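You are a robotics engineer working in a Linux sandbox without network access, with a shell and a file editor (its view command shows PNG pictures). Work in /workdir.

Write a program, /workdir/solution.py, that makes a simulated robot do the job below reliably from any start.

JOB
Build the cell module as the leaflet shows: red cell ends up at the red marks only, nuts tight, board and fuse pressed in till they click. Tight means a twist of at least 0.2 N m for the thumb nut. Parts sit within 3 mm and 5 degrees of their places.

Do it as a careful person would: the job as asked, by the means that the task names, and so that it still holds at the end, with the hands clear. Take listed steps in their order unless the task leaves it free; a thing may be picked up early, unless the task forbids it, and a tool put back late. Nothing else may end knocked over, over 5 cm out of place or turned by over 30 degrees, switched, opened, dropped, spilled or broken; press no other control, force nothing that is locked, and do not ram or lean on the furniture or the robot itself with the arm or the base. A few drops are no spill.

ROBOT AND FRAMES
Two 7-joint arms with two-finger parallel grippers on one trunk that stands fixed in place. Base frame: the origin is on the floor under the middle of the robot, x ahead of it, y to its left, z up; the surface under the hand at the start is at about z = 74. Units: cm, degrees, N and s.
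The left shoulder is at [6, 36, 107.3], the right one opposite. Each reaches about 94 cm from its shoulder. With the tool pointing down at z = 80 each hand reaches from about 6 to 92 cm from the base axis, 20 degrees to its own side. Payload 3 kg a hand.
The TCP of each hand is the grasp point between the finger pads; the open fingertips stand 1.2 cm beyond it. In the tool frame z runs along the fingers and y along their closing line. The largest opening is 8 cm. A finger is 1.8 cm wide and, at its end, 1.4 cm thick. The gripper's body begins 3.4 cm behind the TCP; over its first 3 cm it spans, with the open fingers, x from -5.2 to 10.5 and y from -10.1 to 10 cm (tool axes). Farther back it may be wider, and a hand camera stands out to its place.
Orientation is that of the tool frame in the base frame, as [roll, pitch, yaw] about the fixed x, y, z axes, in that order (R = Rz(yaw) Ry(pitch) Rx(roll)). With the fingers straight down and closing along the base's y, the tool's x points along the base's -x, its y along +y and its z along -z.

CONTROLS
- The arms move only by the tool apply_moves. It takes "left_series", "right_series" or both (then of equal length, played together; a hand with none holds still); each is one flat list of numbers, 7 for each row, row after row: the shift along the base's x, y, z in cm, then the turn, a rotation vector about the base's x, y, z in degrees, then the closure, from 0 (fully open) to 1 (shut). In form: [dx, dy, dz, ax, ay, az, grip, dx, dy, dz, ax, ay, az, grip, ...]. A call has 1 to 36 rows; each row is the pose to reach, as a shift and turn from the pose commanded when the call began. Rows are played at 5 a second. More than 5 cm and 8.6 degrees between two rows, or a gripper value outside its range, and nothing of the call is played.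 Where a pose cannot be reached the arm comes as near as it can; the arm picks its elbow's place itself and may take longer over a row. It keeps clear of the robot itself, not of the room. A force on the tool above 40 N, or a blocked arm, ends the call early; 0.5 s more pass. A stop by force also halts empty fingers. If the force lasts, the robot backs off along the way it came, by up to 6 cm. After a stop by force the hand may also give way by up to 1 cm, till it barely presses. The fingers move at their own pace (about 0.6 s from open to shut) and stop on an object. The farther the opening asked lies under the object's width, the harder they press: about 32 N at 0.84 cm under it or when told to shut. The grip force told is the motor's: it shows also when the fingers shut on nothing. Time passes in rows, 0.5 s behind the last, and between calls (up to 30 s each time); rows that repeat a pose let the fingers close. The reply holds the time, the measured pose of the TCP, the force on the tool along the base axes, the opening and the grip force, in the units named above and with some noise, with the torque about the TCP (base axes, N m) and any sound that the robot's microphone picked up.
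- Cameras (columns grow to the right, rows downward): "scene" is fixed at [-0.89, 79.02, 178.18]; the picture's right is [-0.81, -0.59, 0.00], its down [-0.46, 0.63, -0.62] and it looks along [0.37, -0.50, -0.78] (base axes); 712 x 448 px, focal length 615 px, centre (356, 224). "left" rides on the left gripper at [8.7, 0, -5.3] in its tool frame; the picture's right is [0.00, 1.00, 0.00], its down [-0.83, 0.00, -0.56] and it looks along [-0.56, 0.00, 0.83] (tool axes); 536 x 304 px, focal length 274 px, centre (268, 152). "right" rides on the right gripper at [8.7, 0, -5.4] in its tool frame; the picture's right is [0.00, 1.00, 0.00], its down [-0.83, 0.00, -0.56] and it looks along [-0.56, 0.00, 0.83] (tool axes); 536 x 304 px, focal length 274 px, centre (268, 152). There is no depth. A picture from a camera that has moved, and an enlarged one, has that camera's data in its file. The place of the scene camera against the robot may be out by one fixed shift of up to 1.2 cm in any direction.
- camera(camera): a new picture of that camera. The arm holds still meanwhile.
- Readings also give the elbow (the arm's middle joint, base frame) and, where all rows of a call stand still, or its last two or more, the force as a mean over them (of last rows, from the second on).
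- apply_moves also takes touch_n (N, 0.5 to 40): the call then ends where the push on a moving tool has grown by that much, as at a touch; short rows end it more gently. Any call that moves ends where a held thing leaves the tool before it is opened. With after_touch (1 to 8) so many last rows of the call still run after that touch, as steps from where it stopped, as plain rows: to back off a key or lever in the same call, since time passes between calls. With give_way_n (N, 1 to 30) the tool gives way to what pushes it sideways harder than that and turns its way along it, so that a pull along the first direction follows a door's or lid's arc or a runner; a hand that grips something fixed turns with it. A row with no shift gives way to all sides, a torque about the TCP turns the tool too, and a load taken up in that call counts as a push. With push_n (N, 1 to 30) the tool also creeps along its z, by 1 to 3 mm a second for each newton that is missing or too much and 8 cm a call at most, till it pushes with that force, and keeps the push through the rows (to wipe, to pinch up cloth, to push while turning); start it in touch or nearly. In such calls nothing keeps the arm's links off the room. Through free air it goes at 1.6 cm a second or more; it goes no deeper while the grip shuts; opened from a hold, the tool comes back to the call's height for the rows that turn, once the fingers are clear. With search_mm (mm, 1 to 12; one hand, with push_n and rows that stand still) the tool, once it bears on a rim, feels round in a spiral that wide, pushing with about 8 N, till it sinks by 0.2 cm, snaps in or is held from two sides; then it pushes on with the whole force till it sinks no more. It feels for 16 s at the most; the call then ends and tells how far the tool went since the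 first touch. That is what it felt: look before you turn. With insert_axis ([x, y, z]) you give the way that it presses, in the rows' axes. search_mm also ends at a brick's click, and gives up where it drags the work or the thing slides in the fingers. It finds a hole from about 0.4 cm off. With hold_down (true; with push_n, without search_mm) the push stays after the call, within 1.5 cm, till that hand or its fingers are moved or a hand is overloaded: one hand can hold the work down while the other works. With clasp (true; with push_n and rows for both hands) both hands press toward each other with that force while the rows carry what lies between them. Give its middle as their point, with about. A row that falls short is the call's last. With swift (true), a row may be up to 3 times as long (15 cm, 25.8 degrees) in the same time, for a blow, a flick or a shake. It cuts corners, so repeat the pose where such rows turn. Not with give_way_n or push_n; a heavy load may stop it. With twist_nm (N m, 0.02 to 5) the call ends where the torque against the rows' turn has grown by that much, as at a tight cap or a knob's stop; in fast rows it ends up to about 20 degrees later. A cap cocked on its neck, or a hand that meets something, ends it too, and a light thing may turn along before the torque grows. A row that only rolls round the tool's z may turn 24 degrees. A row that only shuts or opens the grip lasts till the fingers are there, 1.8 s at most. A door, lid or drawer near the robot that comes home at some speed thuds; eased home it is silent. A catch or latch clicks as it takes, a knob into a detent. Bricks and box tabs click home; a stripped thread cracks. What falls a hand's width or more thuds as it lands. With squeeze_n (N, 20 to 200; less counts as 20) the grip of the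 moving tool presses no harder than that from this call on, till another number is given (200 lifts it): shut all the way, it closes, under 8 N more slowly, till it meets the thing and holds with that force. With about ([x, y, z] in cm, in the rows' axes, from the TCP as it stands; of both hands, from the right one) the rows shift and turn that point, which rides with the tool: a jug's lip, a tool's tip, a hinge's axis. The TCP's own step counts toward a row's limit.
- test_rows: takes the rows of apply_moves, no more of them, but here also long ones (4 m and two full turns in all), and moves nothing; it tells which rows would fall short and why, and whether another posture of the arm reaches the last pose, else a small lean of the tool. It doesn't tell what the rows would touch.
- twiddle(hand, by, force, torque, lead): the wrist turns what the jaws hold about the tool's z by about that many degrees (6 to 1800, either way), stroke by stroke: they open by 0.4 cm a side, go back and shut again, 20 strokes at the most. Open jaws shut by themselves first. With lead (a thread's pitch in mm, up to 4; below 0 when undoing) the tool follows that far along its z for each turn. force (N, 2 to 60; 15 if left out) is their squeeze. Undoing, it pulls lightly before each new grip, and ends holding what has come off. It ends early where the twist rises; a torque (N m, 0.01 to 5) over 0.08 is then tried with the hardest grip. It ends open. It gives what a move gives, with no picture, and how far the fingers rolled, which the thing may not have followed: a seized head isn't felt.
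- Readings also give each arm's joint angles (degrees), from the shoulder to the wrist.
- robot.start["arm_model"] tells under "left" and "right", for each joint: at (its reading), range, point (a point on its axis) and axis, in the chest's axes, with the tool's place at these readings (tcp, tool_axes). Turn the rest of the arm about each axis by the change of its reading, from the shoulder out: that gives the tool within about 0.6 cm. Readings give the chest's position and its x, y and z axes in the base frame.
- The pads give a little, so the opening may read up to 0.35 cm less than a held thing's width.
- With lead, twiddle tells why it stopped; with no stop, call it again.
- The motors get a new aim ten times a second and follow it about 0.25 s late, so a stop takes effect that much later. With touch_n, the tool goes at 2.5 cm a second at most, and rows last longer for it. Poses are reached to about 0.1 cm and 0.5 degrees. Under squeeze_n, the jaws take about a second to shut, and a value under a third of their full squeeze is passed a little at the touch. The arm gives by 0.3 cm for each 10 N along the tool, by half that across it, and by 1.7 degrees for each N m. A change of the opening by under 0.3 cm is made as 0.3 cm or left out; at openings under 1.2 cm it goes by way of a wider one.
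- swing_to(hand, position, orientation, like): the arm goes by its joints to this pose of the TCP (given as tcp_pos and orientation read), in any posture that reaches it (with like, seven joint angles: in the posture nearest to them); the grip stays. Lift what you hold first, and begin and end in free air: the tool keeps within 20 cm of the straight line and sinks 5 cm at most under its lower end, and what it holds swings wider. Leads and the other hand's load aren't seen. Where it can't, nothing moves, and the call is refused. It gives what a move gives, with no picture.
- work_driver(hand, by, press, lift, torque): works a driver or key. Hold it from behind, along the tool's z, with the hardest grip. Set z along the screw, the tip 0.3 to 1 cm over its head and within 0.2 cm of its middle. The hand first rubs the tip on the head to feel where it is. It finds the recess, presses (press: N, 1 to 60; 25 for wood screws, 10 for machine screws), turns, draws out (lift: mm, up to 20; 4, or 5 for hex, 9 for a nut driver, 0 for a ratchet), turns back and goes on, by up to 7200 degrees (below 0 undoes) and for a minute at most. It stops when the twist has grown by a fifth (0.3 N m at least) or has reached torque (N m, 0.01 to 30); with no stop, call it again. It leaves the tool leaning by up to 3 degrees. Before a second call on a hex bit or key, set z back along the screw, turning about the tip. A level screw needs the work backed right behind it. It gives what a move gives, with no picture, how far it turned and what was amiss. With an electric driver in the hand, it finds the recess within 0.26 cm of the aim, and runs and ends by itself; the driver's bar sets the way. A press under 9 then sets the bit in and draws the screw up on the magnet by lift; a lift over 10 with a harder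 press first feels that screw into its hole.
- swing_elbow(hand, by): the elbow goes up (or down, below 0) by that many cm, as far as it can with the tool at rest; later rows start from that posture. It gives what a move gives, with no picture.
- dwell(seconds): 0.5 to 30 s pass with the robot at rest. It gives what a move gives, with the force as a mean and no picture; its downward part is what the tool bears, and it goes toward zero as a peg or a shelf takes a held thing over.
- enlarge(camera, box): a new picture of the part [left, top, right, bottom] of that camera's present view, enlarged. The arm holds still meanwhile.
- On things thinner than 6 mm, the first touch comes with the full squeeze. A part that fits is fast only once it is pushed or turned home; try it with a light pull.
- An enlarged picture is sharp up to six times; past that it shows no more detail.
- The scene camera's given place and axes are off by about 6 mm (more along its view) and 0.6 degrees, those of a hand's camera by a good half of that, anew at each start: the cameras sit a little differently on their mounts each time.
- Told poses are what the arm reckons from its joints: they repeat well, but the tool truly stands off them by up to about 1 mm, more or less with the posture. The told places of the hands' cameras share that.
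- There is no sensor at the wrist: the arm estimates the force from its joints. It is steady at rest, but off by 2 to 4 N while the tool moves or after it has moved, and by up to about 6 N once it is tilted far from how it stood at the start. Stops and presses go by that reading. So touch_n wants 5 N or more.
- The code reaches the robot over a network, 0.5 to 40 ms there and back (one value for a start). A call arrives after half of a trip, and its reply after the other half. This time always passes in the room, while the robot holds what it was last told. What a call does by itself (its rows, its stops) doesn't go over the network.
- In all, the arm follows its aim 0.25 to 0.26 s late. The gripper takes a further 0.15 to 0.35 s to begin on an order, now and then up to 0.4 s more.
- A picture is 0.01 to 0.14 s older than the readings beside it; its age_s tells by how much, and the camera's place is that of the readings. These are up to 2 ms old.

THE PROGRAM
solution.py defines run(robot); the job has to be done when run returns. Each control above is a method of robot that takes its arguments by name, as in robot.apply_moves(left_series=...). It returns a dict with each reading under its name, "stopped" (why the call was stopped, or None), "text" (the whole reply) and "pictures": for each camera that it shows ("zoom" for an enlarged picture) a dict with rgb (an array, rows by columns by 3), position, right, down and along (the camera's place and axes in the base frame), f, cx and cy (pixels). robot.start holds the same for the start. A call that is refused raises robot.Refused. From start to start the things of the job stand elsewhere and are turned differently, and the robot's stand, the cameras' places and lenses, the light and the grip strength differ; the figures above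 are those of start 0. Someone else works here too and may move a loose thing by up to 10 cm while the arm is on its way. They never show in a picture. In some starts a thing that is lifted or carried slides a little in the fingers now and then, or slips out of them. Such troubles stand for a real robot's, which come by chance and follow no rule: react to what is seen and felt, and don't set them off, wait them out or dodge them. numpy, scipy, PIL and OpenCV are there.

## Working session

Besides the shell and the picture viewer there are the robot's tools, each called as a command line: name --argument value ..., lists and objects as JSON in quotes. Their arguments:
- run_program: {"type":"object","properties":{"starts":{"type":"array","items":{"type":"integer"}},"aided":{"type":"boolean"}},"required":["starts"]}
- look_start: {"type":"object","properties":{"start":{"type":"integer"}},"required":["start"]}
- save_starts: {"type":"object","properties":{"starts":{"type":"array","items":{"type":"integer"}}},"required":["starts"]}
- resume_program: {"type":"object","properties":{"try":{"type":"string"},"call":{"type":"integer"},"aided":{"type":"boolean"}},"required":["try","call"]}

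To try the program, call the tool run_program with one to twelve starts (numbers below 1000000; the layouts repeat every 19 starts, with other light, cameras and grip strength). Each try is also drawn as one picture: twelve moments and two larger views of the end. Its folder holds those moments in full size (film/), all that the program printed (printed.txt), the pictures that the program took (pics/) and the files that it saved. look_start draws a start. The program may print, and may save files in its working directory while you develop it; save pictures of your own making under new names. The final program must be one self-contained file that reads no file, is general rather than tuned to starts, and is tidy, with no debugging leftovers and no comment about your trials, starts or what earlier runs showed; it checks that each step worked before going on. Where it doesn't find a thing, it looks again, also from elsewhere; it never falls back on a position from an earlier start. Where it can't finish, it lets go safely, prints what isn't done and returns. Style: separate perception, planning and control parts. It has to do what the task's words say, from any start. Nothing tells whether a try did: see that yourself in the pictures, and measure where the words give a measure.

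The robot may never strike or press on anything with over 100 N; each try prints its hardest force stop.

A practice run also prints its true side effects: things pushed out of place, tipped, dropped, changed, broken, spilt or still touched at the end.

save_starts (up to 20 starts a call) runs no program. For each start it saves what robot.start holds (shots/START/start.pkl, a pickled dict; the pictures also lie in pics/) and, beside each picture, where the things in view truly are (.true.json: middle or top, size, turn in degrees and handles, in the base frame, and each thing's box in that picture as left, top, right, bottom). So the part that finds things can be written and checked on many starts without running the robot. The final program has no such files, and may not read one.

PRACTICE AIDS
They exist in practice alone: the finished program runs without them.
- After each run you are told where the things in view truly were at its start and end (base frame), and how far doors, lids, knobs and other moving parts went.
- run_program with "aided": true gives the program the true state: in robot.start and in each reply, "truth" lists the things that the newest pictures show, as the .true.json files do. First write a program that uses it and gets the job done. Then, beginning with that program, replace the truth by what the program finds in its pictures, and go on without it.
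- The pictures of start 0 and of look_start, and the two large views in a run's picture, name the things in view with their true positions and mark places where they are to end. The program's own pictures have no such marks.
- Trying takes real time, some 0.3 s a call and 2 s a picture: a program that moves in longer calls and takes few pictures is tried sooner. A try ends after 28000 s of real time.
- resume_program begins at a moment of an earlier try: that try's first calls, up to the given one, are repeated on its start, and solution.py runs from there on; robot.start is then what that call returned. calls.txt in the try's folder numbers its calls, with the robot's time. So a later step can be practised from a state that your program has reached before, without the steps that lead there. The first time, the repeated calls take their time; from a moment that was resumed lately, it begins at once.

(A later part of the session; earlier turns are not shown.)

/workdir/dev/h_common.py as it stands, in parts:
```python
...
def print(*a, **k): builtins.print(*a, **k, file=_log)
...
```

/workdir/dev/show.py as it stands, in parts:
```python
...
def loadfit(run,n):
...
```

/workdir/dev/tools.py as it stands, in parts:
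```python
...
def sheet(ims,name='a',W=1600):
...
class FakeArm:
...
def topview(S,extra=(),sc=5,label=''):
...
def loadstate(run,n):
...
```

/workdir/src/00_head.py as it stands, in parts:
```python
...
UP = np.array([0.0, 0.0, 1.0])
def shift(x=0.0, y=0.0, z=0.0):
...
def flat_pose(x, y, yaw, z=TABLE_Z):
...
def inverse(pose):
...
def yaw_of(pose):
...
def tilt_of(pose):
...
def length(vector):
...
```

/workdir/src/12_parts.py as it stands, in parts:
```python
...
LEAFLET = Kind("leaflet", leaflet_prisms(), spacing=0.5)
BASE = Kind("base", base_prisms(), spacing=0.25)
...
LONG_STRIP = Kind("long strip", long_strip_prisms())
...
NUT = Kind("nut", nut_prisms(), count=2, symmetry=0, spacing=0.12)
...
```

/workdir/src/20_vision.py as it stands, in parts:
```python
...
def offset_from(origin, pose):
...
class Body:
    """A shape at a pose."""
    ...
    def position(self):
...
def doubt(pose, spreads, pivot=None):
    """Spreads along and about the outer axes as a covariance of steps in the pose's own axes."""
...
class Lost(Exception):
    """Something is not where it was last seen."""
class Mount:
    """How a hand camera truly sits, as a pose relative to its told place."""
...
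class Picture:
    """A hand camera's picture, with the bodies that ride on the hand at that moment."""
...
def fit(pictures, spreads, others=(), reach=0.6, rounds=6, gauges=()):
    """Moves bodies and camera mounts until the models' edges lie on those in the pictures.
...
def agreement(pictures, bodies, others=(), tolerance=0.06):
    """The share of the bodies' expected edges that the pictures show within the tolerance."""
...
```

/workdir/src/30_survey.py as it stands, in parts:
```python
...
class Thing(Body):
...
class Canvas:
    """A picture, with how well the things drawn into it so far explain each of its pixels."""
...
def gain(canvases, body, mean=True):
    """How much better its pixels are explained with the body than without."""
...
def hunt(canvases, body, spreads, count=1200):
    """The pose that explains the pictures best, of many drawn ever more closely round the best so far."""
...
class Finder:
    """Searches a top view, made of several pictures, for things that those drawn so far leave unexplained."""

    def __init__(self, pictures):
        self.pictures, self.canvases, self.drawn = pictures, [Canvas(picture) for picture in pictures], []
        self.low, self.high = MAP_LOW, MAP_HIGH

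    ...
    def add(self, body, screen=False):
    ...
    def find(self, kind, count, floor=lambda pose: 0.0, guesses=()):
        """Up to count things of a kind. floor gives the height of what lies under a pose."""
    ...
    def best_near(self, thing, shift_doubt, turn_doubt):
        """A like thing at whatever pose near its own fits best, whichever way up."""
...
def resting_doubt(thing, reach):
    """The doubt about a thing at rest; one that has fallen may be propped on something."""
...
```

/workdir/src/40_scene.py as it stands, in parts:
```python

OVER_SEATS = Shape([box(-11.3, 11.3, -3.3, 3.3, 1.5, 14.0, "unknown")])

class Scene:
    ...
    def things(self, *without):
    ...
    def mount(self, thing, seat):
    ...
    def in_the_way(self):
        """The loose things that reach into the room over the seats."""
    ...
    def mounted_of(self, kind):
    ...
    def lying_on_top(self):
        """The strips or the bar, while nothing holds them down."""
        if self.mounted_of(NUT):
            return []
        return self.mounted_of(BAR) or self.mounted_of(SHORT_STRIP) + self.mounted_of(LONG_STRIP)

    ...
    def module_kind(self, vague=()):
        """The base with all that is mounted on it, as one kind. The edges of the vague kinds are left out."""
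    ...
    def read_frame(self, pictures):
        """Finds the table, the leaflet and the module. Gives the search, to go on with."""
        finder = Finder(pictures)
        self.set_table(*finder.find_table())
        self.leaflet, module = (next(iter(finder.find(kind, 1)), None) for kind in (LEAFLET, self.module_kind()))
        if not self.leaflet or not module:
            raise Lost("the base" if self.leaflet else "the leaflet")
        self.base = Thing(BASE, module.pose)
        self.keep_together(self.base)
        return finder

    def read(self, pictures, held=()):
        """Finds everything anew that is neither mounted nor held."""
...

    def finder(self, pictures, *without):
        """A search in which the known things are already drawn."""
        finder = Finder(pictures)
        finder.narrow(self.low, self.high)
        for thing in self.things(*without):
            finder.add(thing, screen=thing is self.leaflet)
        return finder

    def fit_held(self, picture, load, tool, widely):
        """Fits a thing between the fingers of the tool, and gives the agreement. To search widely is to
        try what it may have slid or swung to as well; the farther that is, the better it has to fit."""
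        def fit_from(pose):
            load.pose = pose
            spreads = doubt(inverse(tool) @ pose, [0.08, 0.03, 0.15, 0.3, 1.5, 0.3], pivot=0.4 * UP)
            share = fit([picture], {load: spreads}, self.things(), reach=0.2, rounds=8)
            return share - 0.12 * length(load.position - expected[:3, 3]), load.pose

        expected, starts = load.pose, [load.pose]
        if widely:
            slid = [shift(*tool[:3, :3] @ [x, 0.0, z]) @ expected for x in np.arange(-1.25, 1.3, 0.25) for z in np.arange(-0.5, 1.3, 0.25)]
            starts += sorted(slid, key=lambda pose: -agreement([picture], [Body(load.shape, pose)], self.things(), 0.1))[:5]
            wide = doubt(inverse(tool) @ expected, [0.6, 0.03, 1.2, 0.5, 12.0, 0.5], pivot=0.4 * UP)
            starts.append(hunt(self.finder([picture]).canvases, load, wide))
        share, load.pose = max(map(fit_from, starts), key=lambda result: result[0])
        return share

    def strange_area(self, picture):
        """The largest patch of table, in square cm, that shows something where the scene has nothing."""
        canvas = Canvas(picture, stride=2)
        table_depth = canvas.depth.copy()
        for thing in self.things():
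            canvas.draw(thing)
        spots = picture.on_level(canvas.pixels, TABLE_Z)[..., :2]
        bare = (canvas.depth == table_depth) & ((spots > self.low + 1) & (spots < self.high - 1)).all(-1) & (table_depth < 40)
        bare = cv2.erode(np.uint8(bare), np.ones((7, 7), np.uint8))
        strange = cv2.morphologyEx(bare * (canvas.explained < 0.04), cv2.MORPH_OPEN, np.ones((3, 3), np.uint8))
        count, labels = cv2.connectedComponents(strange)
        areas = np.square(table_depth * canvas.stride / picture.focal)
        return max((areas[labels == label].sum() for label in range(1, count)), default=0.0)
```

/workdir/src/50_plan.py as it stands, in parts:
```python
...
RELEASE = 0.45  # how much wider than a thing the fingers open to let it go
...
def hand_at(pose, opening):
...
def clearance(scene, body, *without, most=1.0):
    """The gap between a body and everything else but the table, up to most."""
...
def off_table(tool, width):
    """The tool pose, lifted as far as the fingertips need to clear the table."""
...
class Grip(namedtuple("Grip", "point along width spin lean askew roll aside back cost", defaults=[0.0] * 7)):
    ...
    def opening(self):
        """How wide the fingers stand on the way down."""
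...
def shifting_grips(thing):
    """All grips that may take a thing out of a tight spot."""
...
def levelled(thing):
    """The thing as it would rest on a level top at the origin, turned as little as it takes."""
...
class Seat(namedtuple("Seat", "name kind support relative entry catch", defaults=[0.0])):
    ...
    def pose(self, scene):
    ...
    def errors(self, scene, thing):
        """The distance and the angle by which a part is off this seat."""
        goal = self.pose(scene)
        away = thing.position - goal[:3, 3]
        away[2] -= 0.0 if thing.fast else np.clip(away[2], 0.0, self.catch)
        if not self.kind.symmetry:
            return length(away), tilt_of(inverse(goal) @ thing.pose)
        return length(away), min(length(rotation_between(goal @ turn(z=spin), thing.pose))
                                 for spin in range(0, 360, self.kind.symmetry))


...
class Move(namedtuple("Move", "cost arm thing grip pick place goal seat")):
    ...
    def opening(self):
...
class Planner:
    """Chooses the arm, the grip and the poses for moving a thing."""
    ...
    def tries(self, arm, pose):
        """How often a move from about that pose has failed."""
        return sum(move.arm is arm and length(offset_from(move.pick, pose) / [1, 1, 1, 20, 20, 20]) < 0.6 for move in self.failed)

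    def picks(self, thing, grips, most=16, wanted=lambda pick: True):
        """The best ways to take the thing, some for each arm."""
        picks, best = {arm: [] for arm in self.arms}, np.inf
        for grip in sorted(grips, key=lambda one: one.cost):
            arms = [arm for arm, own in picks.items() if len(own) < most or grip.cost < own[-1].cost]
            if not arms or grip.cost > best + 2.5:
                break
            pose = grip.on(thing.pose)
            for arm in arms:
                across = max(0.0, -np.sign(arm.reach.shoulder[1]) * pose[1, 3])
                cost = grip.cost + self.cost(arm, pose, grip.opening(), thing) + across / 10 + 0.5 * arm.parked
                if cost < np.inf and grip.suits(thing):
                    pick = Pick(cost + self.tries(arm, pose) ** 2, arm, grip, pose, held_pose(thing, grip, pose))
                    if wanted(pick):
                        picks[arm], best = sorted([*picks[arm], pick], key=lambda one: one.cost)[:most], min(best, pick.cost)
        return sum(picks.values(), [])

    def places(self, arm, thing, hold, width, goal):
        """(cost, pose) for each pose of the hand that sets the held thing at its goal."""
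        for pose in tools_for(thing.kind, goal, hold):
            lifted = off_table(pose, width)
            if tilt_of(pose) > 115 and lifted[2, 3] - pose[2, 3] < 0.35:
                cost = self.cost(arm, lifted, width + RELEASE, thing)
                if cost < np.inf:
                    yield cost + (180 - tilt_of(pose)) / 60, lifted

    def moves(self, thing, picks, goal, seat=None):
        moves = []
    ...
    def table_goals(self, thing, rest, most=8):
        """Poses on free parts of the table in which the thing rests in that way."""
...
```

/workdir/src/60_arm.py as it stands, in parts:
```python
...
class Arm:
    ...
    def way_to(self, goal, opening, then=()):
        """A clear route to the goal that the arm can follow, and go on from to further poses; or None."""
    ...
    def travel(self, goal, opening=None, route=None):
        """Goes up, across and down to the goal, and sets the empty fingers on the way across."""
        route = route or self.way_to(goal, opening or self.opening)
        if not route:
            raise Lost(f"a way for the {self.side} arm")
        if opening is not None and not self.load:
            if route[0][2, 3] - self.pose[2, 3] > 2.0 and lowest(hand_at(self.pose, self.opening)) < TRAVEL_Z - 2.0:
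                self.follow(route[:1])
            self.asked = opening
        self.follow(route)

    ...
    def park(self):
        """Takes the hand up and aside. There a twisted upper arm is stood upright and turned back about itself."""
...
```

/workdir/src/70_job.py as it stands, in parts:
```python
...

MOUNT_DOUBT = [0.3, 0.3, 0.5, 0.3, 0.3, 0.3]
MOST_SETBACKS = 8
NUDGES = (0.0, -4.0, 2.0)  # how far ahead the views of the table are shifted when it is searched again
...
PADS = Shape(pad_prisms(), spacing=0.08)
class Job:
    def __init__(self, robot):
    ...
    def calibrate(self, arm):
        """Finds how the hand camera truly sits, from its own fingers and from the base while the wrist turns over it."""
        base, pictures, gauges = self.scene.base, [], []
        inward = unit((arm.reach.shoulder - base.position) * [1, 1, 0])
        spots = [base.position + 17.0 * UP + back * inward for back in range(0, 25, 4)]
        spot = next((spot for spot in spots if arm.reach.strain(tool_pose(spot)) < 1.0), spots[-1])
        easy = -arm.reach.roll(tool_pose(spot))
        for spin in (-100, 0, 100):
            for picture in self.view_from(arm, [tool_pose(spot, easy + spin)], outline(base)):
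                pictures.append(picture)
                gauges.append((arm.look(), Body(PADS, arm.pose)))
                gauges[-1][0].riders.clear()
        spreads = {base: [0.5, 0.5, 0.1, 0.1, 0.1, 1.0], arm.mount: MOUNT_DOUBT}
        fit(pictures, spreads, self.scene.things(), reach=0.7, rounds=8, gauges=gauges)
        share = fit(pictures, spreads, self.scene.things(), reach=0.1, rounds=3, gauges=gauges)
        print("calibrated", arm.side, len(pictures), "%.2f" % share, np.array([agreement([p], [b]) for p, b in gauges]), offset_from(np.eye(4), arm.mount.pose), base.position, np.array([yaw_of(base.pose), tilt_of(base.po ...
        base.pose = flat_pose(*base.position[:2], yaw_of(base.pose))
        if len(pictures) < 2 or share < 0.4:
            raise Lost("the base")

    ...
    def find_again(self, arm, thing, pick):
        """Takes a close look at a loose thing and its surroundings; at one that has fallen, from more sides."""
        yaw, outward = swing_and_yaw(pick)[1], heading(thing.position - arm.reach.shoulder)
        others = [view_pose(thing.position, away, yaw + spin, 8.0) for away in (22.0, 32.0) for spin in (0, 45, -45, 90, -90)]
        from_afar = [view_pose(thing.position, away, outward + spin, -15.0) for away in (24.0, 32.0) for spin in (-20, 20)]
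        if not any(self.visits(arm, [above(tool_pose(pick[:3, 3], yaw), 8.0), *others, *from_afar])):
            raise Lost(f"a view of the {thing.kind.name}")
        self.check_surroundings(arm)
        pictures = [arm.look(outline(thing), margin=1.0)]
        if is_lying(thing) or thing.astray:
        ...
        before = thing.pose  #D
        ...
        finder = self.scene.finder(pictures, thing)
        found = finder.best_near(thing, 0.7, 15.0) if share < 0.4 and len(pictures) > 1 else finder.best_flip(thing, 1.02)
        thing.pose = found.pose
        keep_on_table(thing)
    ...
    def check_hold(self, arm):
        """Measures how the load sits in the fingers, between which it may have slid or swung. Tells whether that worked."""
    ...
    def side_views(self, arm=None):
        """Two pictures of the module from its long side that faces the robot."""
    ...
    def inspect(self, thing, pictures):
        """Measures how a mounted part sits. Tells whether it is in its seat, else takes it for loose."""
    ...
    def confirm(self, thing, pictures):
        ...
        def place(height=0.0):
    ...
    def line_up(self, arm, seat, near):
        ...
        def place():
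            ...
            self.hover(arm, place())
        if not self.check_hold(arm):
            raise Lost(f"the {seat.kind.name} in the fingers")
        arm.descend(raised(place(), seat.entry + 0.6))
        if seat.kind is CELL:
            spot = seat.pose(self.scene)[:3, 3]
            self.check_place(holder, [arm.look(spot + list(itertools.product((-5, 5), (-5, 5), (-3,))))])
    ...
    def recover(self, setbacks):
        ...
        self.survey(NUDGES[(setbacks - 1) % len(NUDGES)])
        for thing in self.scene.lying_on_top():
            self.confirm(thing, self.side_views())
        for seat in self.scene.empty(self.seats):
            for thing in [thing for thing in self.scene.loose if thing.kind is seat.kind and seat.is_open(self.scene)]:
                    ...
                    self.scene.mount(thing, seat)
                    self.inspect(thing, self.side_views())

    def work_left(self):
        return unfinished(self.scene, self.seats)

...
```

View /workdir/v/a.png

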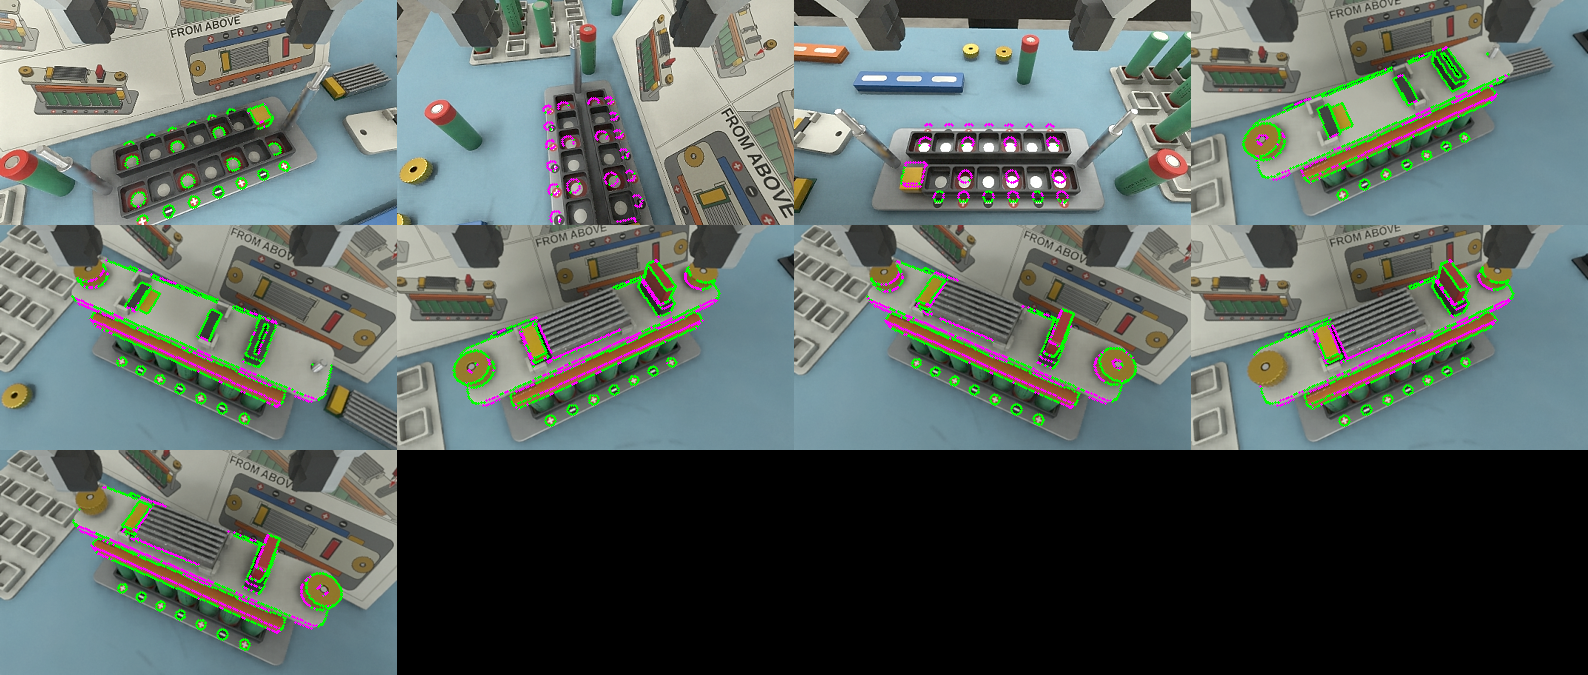

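```bash
cd /workdir; sed -n 4,8p dev/tools.py; ls runs/061_start48/pics | head -50 | grep png | tr '\n' ' '; cat > /tmp/a.py <<'E'
exec(open('/workdir/dev/show.py').read().split("if __name__")[0])
def load(run,n,side):
    pics,free,oth,d=loadfit(run,n);m=Mount()
    files=sorted(glob.glob(f'/workdir/runs/{run}/pics/*_{side}.json'))[:14];g=[]
    for p in pics:
        p.mount=m
        for f in files:
            j=json.load(open(f));j=j.get('camera',j)
            if np.abs(np.array(j['along'])-p.told[:3,2]).max()<0.002 and length(np.array(j['position'])-p.told[:3,3])<0.5:
                j['rgb']=cv2.imread(f[:-5]+'.png')[...,::-1];j['position']=p.told[:3,3];g.append((Picture(j,m),Body(PADS,p.riders[0].pose)));break
    return pics,g,Thing(BASE,d['free'][0][1]),oth,m
pics,g,base,oth,m=load('061_start48',1,'right');print(len(g),base.position)
p0=base.pose
for reach in (0.7,1.0,1.4):
  for x,y in [(0,0),(.5,0),(-.5,0),(0,.5),(0,-.5)]:
    base.pose=shift(x,y)@p0;m.pose=np.eye(4);t0=time.time()
    sp={base:[0.5,0.5,0.1,0.1,0.1,1.0],m:MOUNT_DOUBT}
    s1=fit(pics,sp,oth,reach=reach,rounds=8,gauges=g);s=fit(pics,sp,oth,reach=0.1,rounds=3,gauges=g)
    print(reach,x,y,'%.2f %.2f'%(s1,s),offset_from(np.eye(4),m.pose),base.position,'%.1f'%(time.time()-t0))
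E
python3 /tmp/a.py
```

```text
def loadpic(run,n,mount=None):
    f=glob.glob(f'/workdir/runs/{run}*/pics/{n:03d}_*.png')[0]
    c=json.load(open(f[:-4]+'.json'));c['rgb']=cv2.imread(f)[...,::-1].copy()
    return Picture(c,mount or Mount())
def loadlog(s): return pickle.load(open(glob.glob(f'/workdir/runs/00[67]_start{s}/log.pkl')[0],'rb'))
000_left.png 000_right.png 000_scene.png 003_left.png 006_right.png 012_left.png 016_left.png 019_left.png 025_right.png 029_right.png 032_right.png 036_zoom.png 037_right.png 041_zoom.png 042_right.png 045_zoom.png 046_right.png 056_zoom.png 057_left.png 061_zoom.png 062_left.png 065_zoom.png 066_left.png 071_left.png 072_zoom.png 3 [56.199  0.964 74.432]
0.7 0 0 0.45 0.46 [-0.265  0.196  0.664  0.625 -0.14  -0.11 ] [56.207  0.857 74.022] 0.2
0.7 0.5 0 0.42 0.43 [-0.107 -0.056  0.405 -0.277  0.116  0.143] [56.787  0.585 74.193] 0.2
0.7 -0.5 0 0.39 0.39 [ 0.179 -0.243 -0.017 -0.144 -0.105  0.015] [55.945  1.431 74.372] 0.2
0.7 0 0.5 0.39 0.39 [ 0.183 -0.207 -0.004 -0.095 -0.082  0.274] [55.974  1.463 74.375] 0.2
0.7 0 -0.5 0.42 0.43 [-0.112  0.003  0.433 -0.019  0.     0.129] [56.26   0.516 74.157] 0.2
1.0 0 0 0.96 0.95 [-0.336  0.054  0.729 -0.323  0.192 -0.219] [56.49   0.811 73.972] 0.2
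1.0 0.5 0 0.96 0.95 [-0.337  0.054  0.729 -0.323  0.193 -0.219] [56.49   0.812 73.973] 0.1
1.0 -0.5 0 0.96 0.95 [-0.337  0.054  0.729 -0.324  0.193 -0.22 ] [56.49   0.812 73.973] 0.2
1.0 0 0.5 0.96 0.95 [-0.337  0.054  0.73  -0.322  0.193 -0.219] [56.49   0.811 73.973] 0.1
1.0 0 -0.5 0.96 0.96 [-0.337  0.054  0.729 -0.323  0.194 -0.219] [56.49   0.812 73.971] 0.1
1.4 0 0 0.96 0.96 [-0.337  0.054  0.729 -0.323  0.195 -0.22 ] [56.49   0.812 73.971] 0.1
1.4 0.5 0 0.96 0.96 [-0.336  0.054  0.729 -0.323  0.191 -0.218] [56.49   0.812 73.972] 0.1
1.4 -0.5 0 0.96 0.95 [-0.337  0.054  0.73  -0.323  0.195 -0.221] [56.49   0.812 73.973] 0.1
1.4 0 0.5 0.96 0.95 [-0.337  0.054  0.73  -0.323  0.193 -0.22 ] [56.49   0.812 73.973] 0.1
1.4 0 -0.5 0.96 0.95 [-0.336  0.054  0.729 -0.325  0.191 -0.22 ] [56.49   0.811 73.974] 0.1
```

```bash
cd /workdir; cat > /tmp/a.py <<'E'
exec(open('/workdir/dev/tools.py').read())
ims=[]
for n in (647,687):
    S,st,seats=loadstate('061_start42',n);arms=[FakeArm(s) for s in('left','right')]
    t=[t for t in S.loose if t.kind is LONG_STRIP][0];P=Planner(S,arms,[]);t0=time.time()
    pk=P.picks(t,shifting_grips(t));print(t.position,tilt_of(t.pose),t.pose[:3,0],[o.kind.name for o in S.in_the_way()],len(pk),time.time()-t0)
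    for p in pk[:40:5]: print('   ',p.arm.side,round(p.cost,1),np.round(p.grip.point,1),np.round(p.grip[1:],1))
    gs=list(P.table_goals(t,levelled(t)));print(len(gs),[len(P.moves(t,pk,g)) for g in gs[:30]])
    ims.append(topview(S,[hand_at(p.pose,4) for p in pk[:1]],sc=7))
sheet(ims)
E
python3 /tmp/a.py
```

```text
[ 63.771 -13.003  79.801] 33.13723079469226 [ 0.036 -0.837 -0.547] ['long strip'] 32 3.2589848041534424
    left 2.9 [-3.5  0.   0.7] [  1.    2.8 -90.   -5.5  -0.    0.   -0.    0.    1.7]
    left 3.6 [-3.5  0.   0.7] [  1.    2.8 -90.   -0.   -0.    0.    0.3   0.    2.1]
    left 3.8 [-4.2  0.   0.7] [  1.    2.8 -90.   -5.5  -8.4   0.    0.    0.    2.6]
    left 3.9 [-2.8  0.   0.7] [  1.    2.8 -90.   -0.    0.   -0.   -0.    0.    1.2]
    right 2.1 [-2.8  0.   0.7] [ 1.   2.8 90.  -0.  -0.   0.  -0.1  0.   1.4]
    right 2.4 [-4.2  0.   0.7] [ 1.   2.8 90.   0.  -8.4  0.  -0.   0.   2.4]
    right 2.6 [2.1 0.  0.7] [  1.    2.8  90.  -27.5  -0.    0.   -0.    0.    2.1]
20 [0, 0, 0, 0, 0, 0, 0, 0, 0, 0, 0, 0, 0, 0, 0, 0, 0, 0, 0, 0]
[ 63.931 -12.955  79.734] 33.89343760973947 [ 0.046 -0.83  -0.555] ['long strip'] 32 3.3481409549713135
    left 2.9 [-3.5  0.   0.7] [  1.    2.8 -90.   -5.5  -0.    0.   -0.    0.    1.7]
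    left 3.6 [-4.2  0.   0.7] [  1.    2.8 -90.   -0.    0.    0.   -0.1   0.    1.8]
    left 3.8 [-4.2  0.   0.7] [  1.    2.8 -90.    0.   -8.4   0.   -0.    0.    2.4]
    left 4.0 [-2.8  0.   0.7] [  1.    2.8 -90.   -5.5  12.6   0.   -0.    0.    2.5]
    right 2.3 [-3.5  0.   0.7] [ 1.   2.8 90.  -0.  -0.   0.   0.3  0.   2.1]
    right 2.5 [2.1 0.  0.7] [  1.    2.8 -90.   16.5   0.   -0.   -0.    0.1   1.8]
    right 2.6 [2.1 0.  0.7] [  1.    2.8  90.  -27.5  -0.    0.   -0.    0.    2.1]
22 [0, 0, 0, 0, 0, 0, 0, 0, 0, 0, 0, 0, 0, 0, 0, 0, 0, 0, 0, 0, 0, 0]
```

```bash
cd /workdir; python3 - <<'E'
import sys;sys.path.insert(0,'/workdir/dev');from ed import *
# 1 calibration
cut('70','        spreads = {base: [0.5, 0.5, 0.1','        print("calibrated"','''        share = self.scene.fit_mount(arm.mount, pictures, gauges)
''')
sub('70','''        base.pose = flat_pose(*base.position[:2], yaw_of(base.pose))
        if len(pictures) < 2 or share < 0.4:''','''        if len(pictures) < 2 or share < 0.65:''')
sub('70','MOUNT_DOUBT = [0.3, 0.3, 0.5, 0.3, 0.3, 0.3]\n','')
sub('40','OVER_SEATS =','MOUNT_DOUBT = [0.3, 0.3, 0.5, 0.3, 0.3, 0.3]\nOVER_SEATS =')
cut('40','    def fit_held(','    def strange_area','''    def fit_mount(self, mount, pictures, gauges):
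        """Fits a camera's mount together with the base, from several beginnings, and gives the best agreement."""
        base, (x, y, _), yaw = self.base, self.base.position, yaw_of(self.base.pose)
        spreads, results = {base: [0.5, 0.5, 0.1, 0.1, 0.1, 1.0], mount: MOUNT_DOUBT}, []
        for reach, (aside, ahead) in itertools.product((0.7, 1.2, 1.8), ((0, 0), (0.5, 0.5), (-0.5, -0.5))):
            base.pose, mount.pose = flat_pose(x + ahead, y + aside, yaw), np.eye(4)
            fit(pictures, spreads, self.things(), reach, rounds=8, gauges=gauges)
            results.append((fit(pictures, spreads, self.things(), reach=0.1, rounds=3, gauges=gauges), base.pose, mount.pose))
        share, pose, mount.pose = max(results, key=lambda result: result[0])
        base.pose = flat_pose(*pose[:2, 3], yaw_of(pose))
        return share

    def fit_held(self, picture, load, tool, widely):
        """Fits a thing between the fingers of the tool, and gives the agreement. To search widely is to try what
        it may have slid or swung to as well; that has to fit better, and to account for as much of the picture."""
        def fit_from(pose):
            load.pose = pose
            spreads = doubt(inverse(tool) @ pose, [0.08, 0.03, 0.15, 0.3, 1.5, 0.3], pivot=0.4 * UP)
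            return fit([picture], {load: spreads}, self.things(), reach=0.2, rounds=8), load.pose

        def covered(pose):
            return max(gain(canvases, Body(load.shape, pose), mean=False), 1.0)

        expected, size = load.pose, load.shape.high - load.shape.low
        if not widely:
            return fit_from(expected)[0]
        canvases = self.finder([picture], stride=3).canvases
        slides = [tool[:3, :3] @ [x, 0.0, z] for x in np.arange(-1.25, 1.3, 0.25) for z in np.arange(-0.5, 1.3, 0.25)]
        slides += [step * expected[:3, size.argmax()] for step in np.arange(-0.7, 0.7, 0.3 / size.max()) * size.max()]
        slid = sorted((shift(*slide) @ expected for slide in slides),
                      key=lambda pose: -covered(pose) * agreement([picture], [Body(load.shape, pose)], self.things(), 0.1))
        swung = hunt(canvases, load, doubt(inverse(tool) @ expected, [0.6, 0.03, 1.2, 0.5, 12.0, 0.5], pivot=0.4 * UP))
        results = [fit_from(pose) for pose in (expected, *slid[:6], swung)]
        most = max(covered(pose) for _, pose in results)
        scores = [share * min(1.2 * covered(pose) / most, 1.0) - min(0.12 * length(pose[:3, 3] - expected[:3, 3]), 0.2)
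                  for share, pose in results]
        load.pose = results[np.argmax(scores)][1]
        return max(scores)

''')
sub('40','''    def finder(self, pictures, *without):
        """A search in which the known things are already drawn."""
        finder = Finder(pictures)''','''    def finder(self, pictures, *without, stride=1):
        """A search in which the known things are already drawn."""
        finder = Finder(pictures, stride)''')
sub('30','''    def __init__(self, pictures):
        self.pictures, self.canvases, self.drawn = pictures, [Canvas(picture) for picture in pictures], []''','''    def __init__(self, pictures, stride=1):
        self.pictures, self.canvases, self.drawn = pictures, [Canvas(picture, stride) for picture in pictures], []''')
# 2
sub('50','''        """The distance and the angle by which a part is off this seat."""''','''        """The distance and the angle by which a part is off this seat, into which it cannot sink."""''')
sub('50','''        away[2] -= 0.0 if thing.fast else np.clip(away[2], 0.0, self.catch)''','''        away[2] -= np.clip(away[2], -0.3, 0.0 if thing.fast else self.catch)''')
# 3
sub('40','''        self.leaflet, module = (next(iter(finder.find(kind, 1)), None) for kind in (LEAFLET, self.module_kind()))
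''','''        self.leaflet, module = (next(iter(finder.find(kind, 1)), None) for kind in (LEAFLET, self.module_kind()))
        if self.mounted and not module:  # something may cover it
            covered = Thing(self.module_kind(), self.base.pose)
            if fit(pictures, {covered: resting_doubt(covered, 0.3)}, finder.drawn) > 0.2:
                module = covered
                finder.add(module)
''')
sub('40','''        """The strips or the bar, while nothing holds them down."""
        if self.mounted_of(NUT):''','''        """The strips or the bar, while nothing holds them down or covers them."""
        if self.mounted_of(NUT) or self.in_the_way():''')
sub('70','''        for thing in self.scene.lying_on_top():
            self.confirm(thing, self.side_views())
''','')
sub('70','''                    self.inspect(thing, self.side_views())
''','''                    self.inspect(thing, self.side_views())
        for thing in self.scene.lying_on_top():
            self.confirm(thing, self.side_views())
''')
# 4
sub('60','''        route = route or self.way_to(goal, opening or self.opening)
        if not route:''','''        route = route or self.way_to(goal, opening or self.opening)
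        if not route and not self.parked:
            self.park()
            route = self.way_to(goal, opening or self.opening)
        if not route:''')
sub('50','''                cost = grip.cost + self.cost(arm, pose, grip.opening(), thing) + across / 10 + 0.5 * arm.parked
''','''                cost = grip.cost + self.cost(arm, pose, grip.opening(), thing) + 0.5 * arm.parked
                cost += across / 10 + (max(across - 15, 0.0) / 7) ** 2
''')
sub('50','''        """How often a move from about that pose has failed."""
        return sum(move.arm is arm and length(offset_from(move.pick, pose) / [1, 1, 1, 20, 20, 20]) < 0.6 for move in self.failed)
''','''        """How often a move from about that pose has failed; one of the same arm from near it counts half."""
        offsets = [offset_from(move.pick, pose) for move in self.failed if move.arm is arm]
        return sum(1.0 if length(offset / [1, 1, 1, 20, 20, 20]) < 0.6 else 0.5 * (length(offset[:3]) < 3) for offset in offsets)
''')
sub('50','''            lifted = off_table(pose, width)
            if tilt_of(pose) > 115 and lifted[2, 3] - pose[2, 3] < 0.35:
                cost = self.cost(arm, lifted, width + RELEASE, thing)
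                if cost < np.inf:
                    yield cost + (180 - tilt_of(pose)) / 60, lifted
''','''            lifted = off_table(pose, width)
            drop = lifted[2, 3] - pose[2, 3]
            if tilt_of(pose) > 115 and drop < 1.0:
                cost = self.cost(arm, lifted, width + RELEASE, thing)
                if cost < np.inf:
                    yield cost + (180 - tilt_of(pose)) / 60 + 8 * drop ** 2, lifted
''')
sub('70','share < 0.4 and len(pictures) > 1 else','share < 0.6 and len(pictures) > 1 else')
sub('70','finder.best_near(thing, 0.7, 15.0)','finder.best_near(thing, 1.0, 15.0)')
# 6
sub('70','''        if not self.check_hold(arm):
            raise Lost(f"the {seat.kind.name} in the fingers")
''','''        if not self.check_hold(arm):
            raise Lost(f"the {seat.kind.name} in the fingers")
        if clearance(self.scene, hand_at(place(), arm.opening)) < -0.1:
            raise Lost(f"the room for the fingers, in which the {seat.kind.name} has slid")
''')
E
grep -n "def lay_down" -A12 src/70_job.py | head -3; sed -n '/def first_feasible/,/def still_holds/p;/def advance/,/Making things/p' src/70_job.py
```

```text
470:    def lay_down(self, arm):
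471-        """Gets rid of a load gently, on the first free spot of the table that the hand can get over."""
472-        over = above(arm.pose, arm.opening, arm.carried())
    def first_feasible(self, seat, start_over):
        """The best move toward the seat that its arm can follow, with the route to its start."""
        for moves in self.planner().choices(seat, start_over):
            for move in moves[:3] + moves[3:60:6]:
                first, *others = move.stations()
                if self.use(move.arm).way_to(first, move.opening(), then=others):
                    return move
        raise Lost(f"a way to take the {seat.kind.name}")

    def still_holds(self, move):
    def advance(self, seat, start_over):
        """Makes one move toward filling the seat."""
        move = self.first_feasible(seat, start_over)
        self.failed.append(move)
        if self.still_holds(move):
            if isinstance(move, Shove):
                self.shove(move)
            if not move.arm.load:
                self.take(move)
            self.deliver(move)
            self.just_seen, self.just_surveyed = [], False
        self.failed.pop()

    # Making things fast
```

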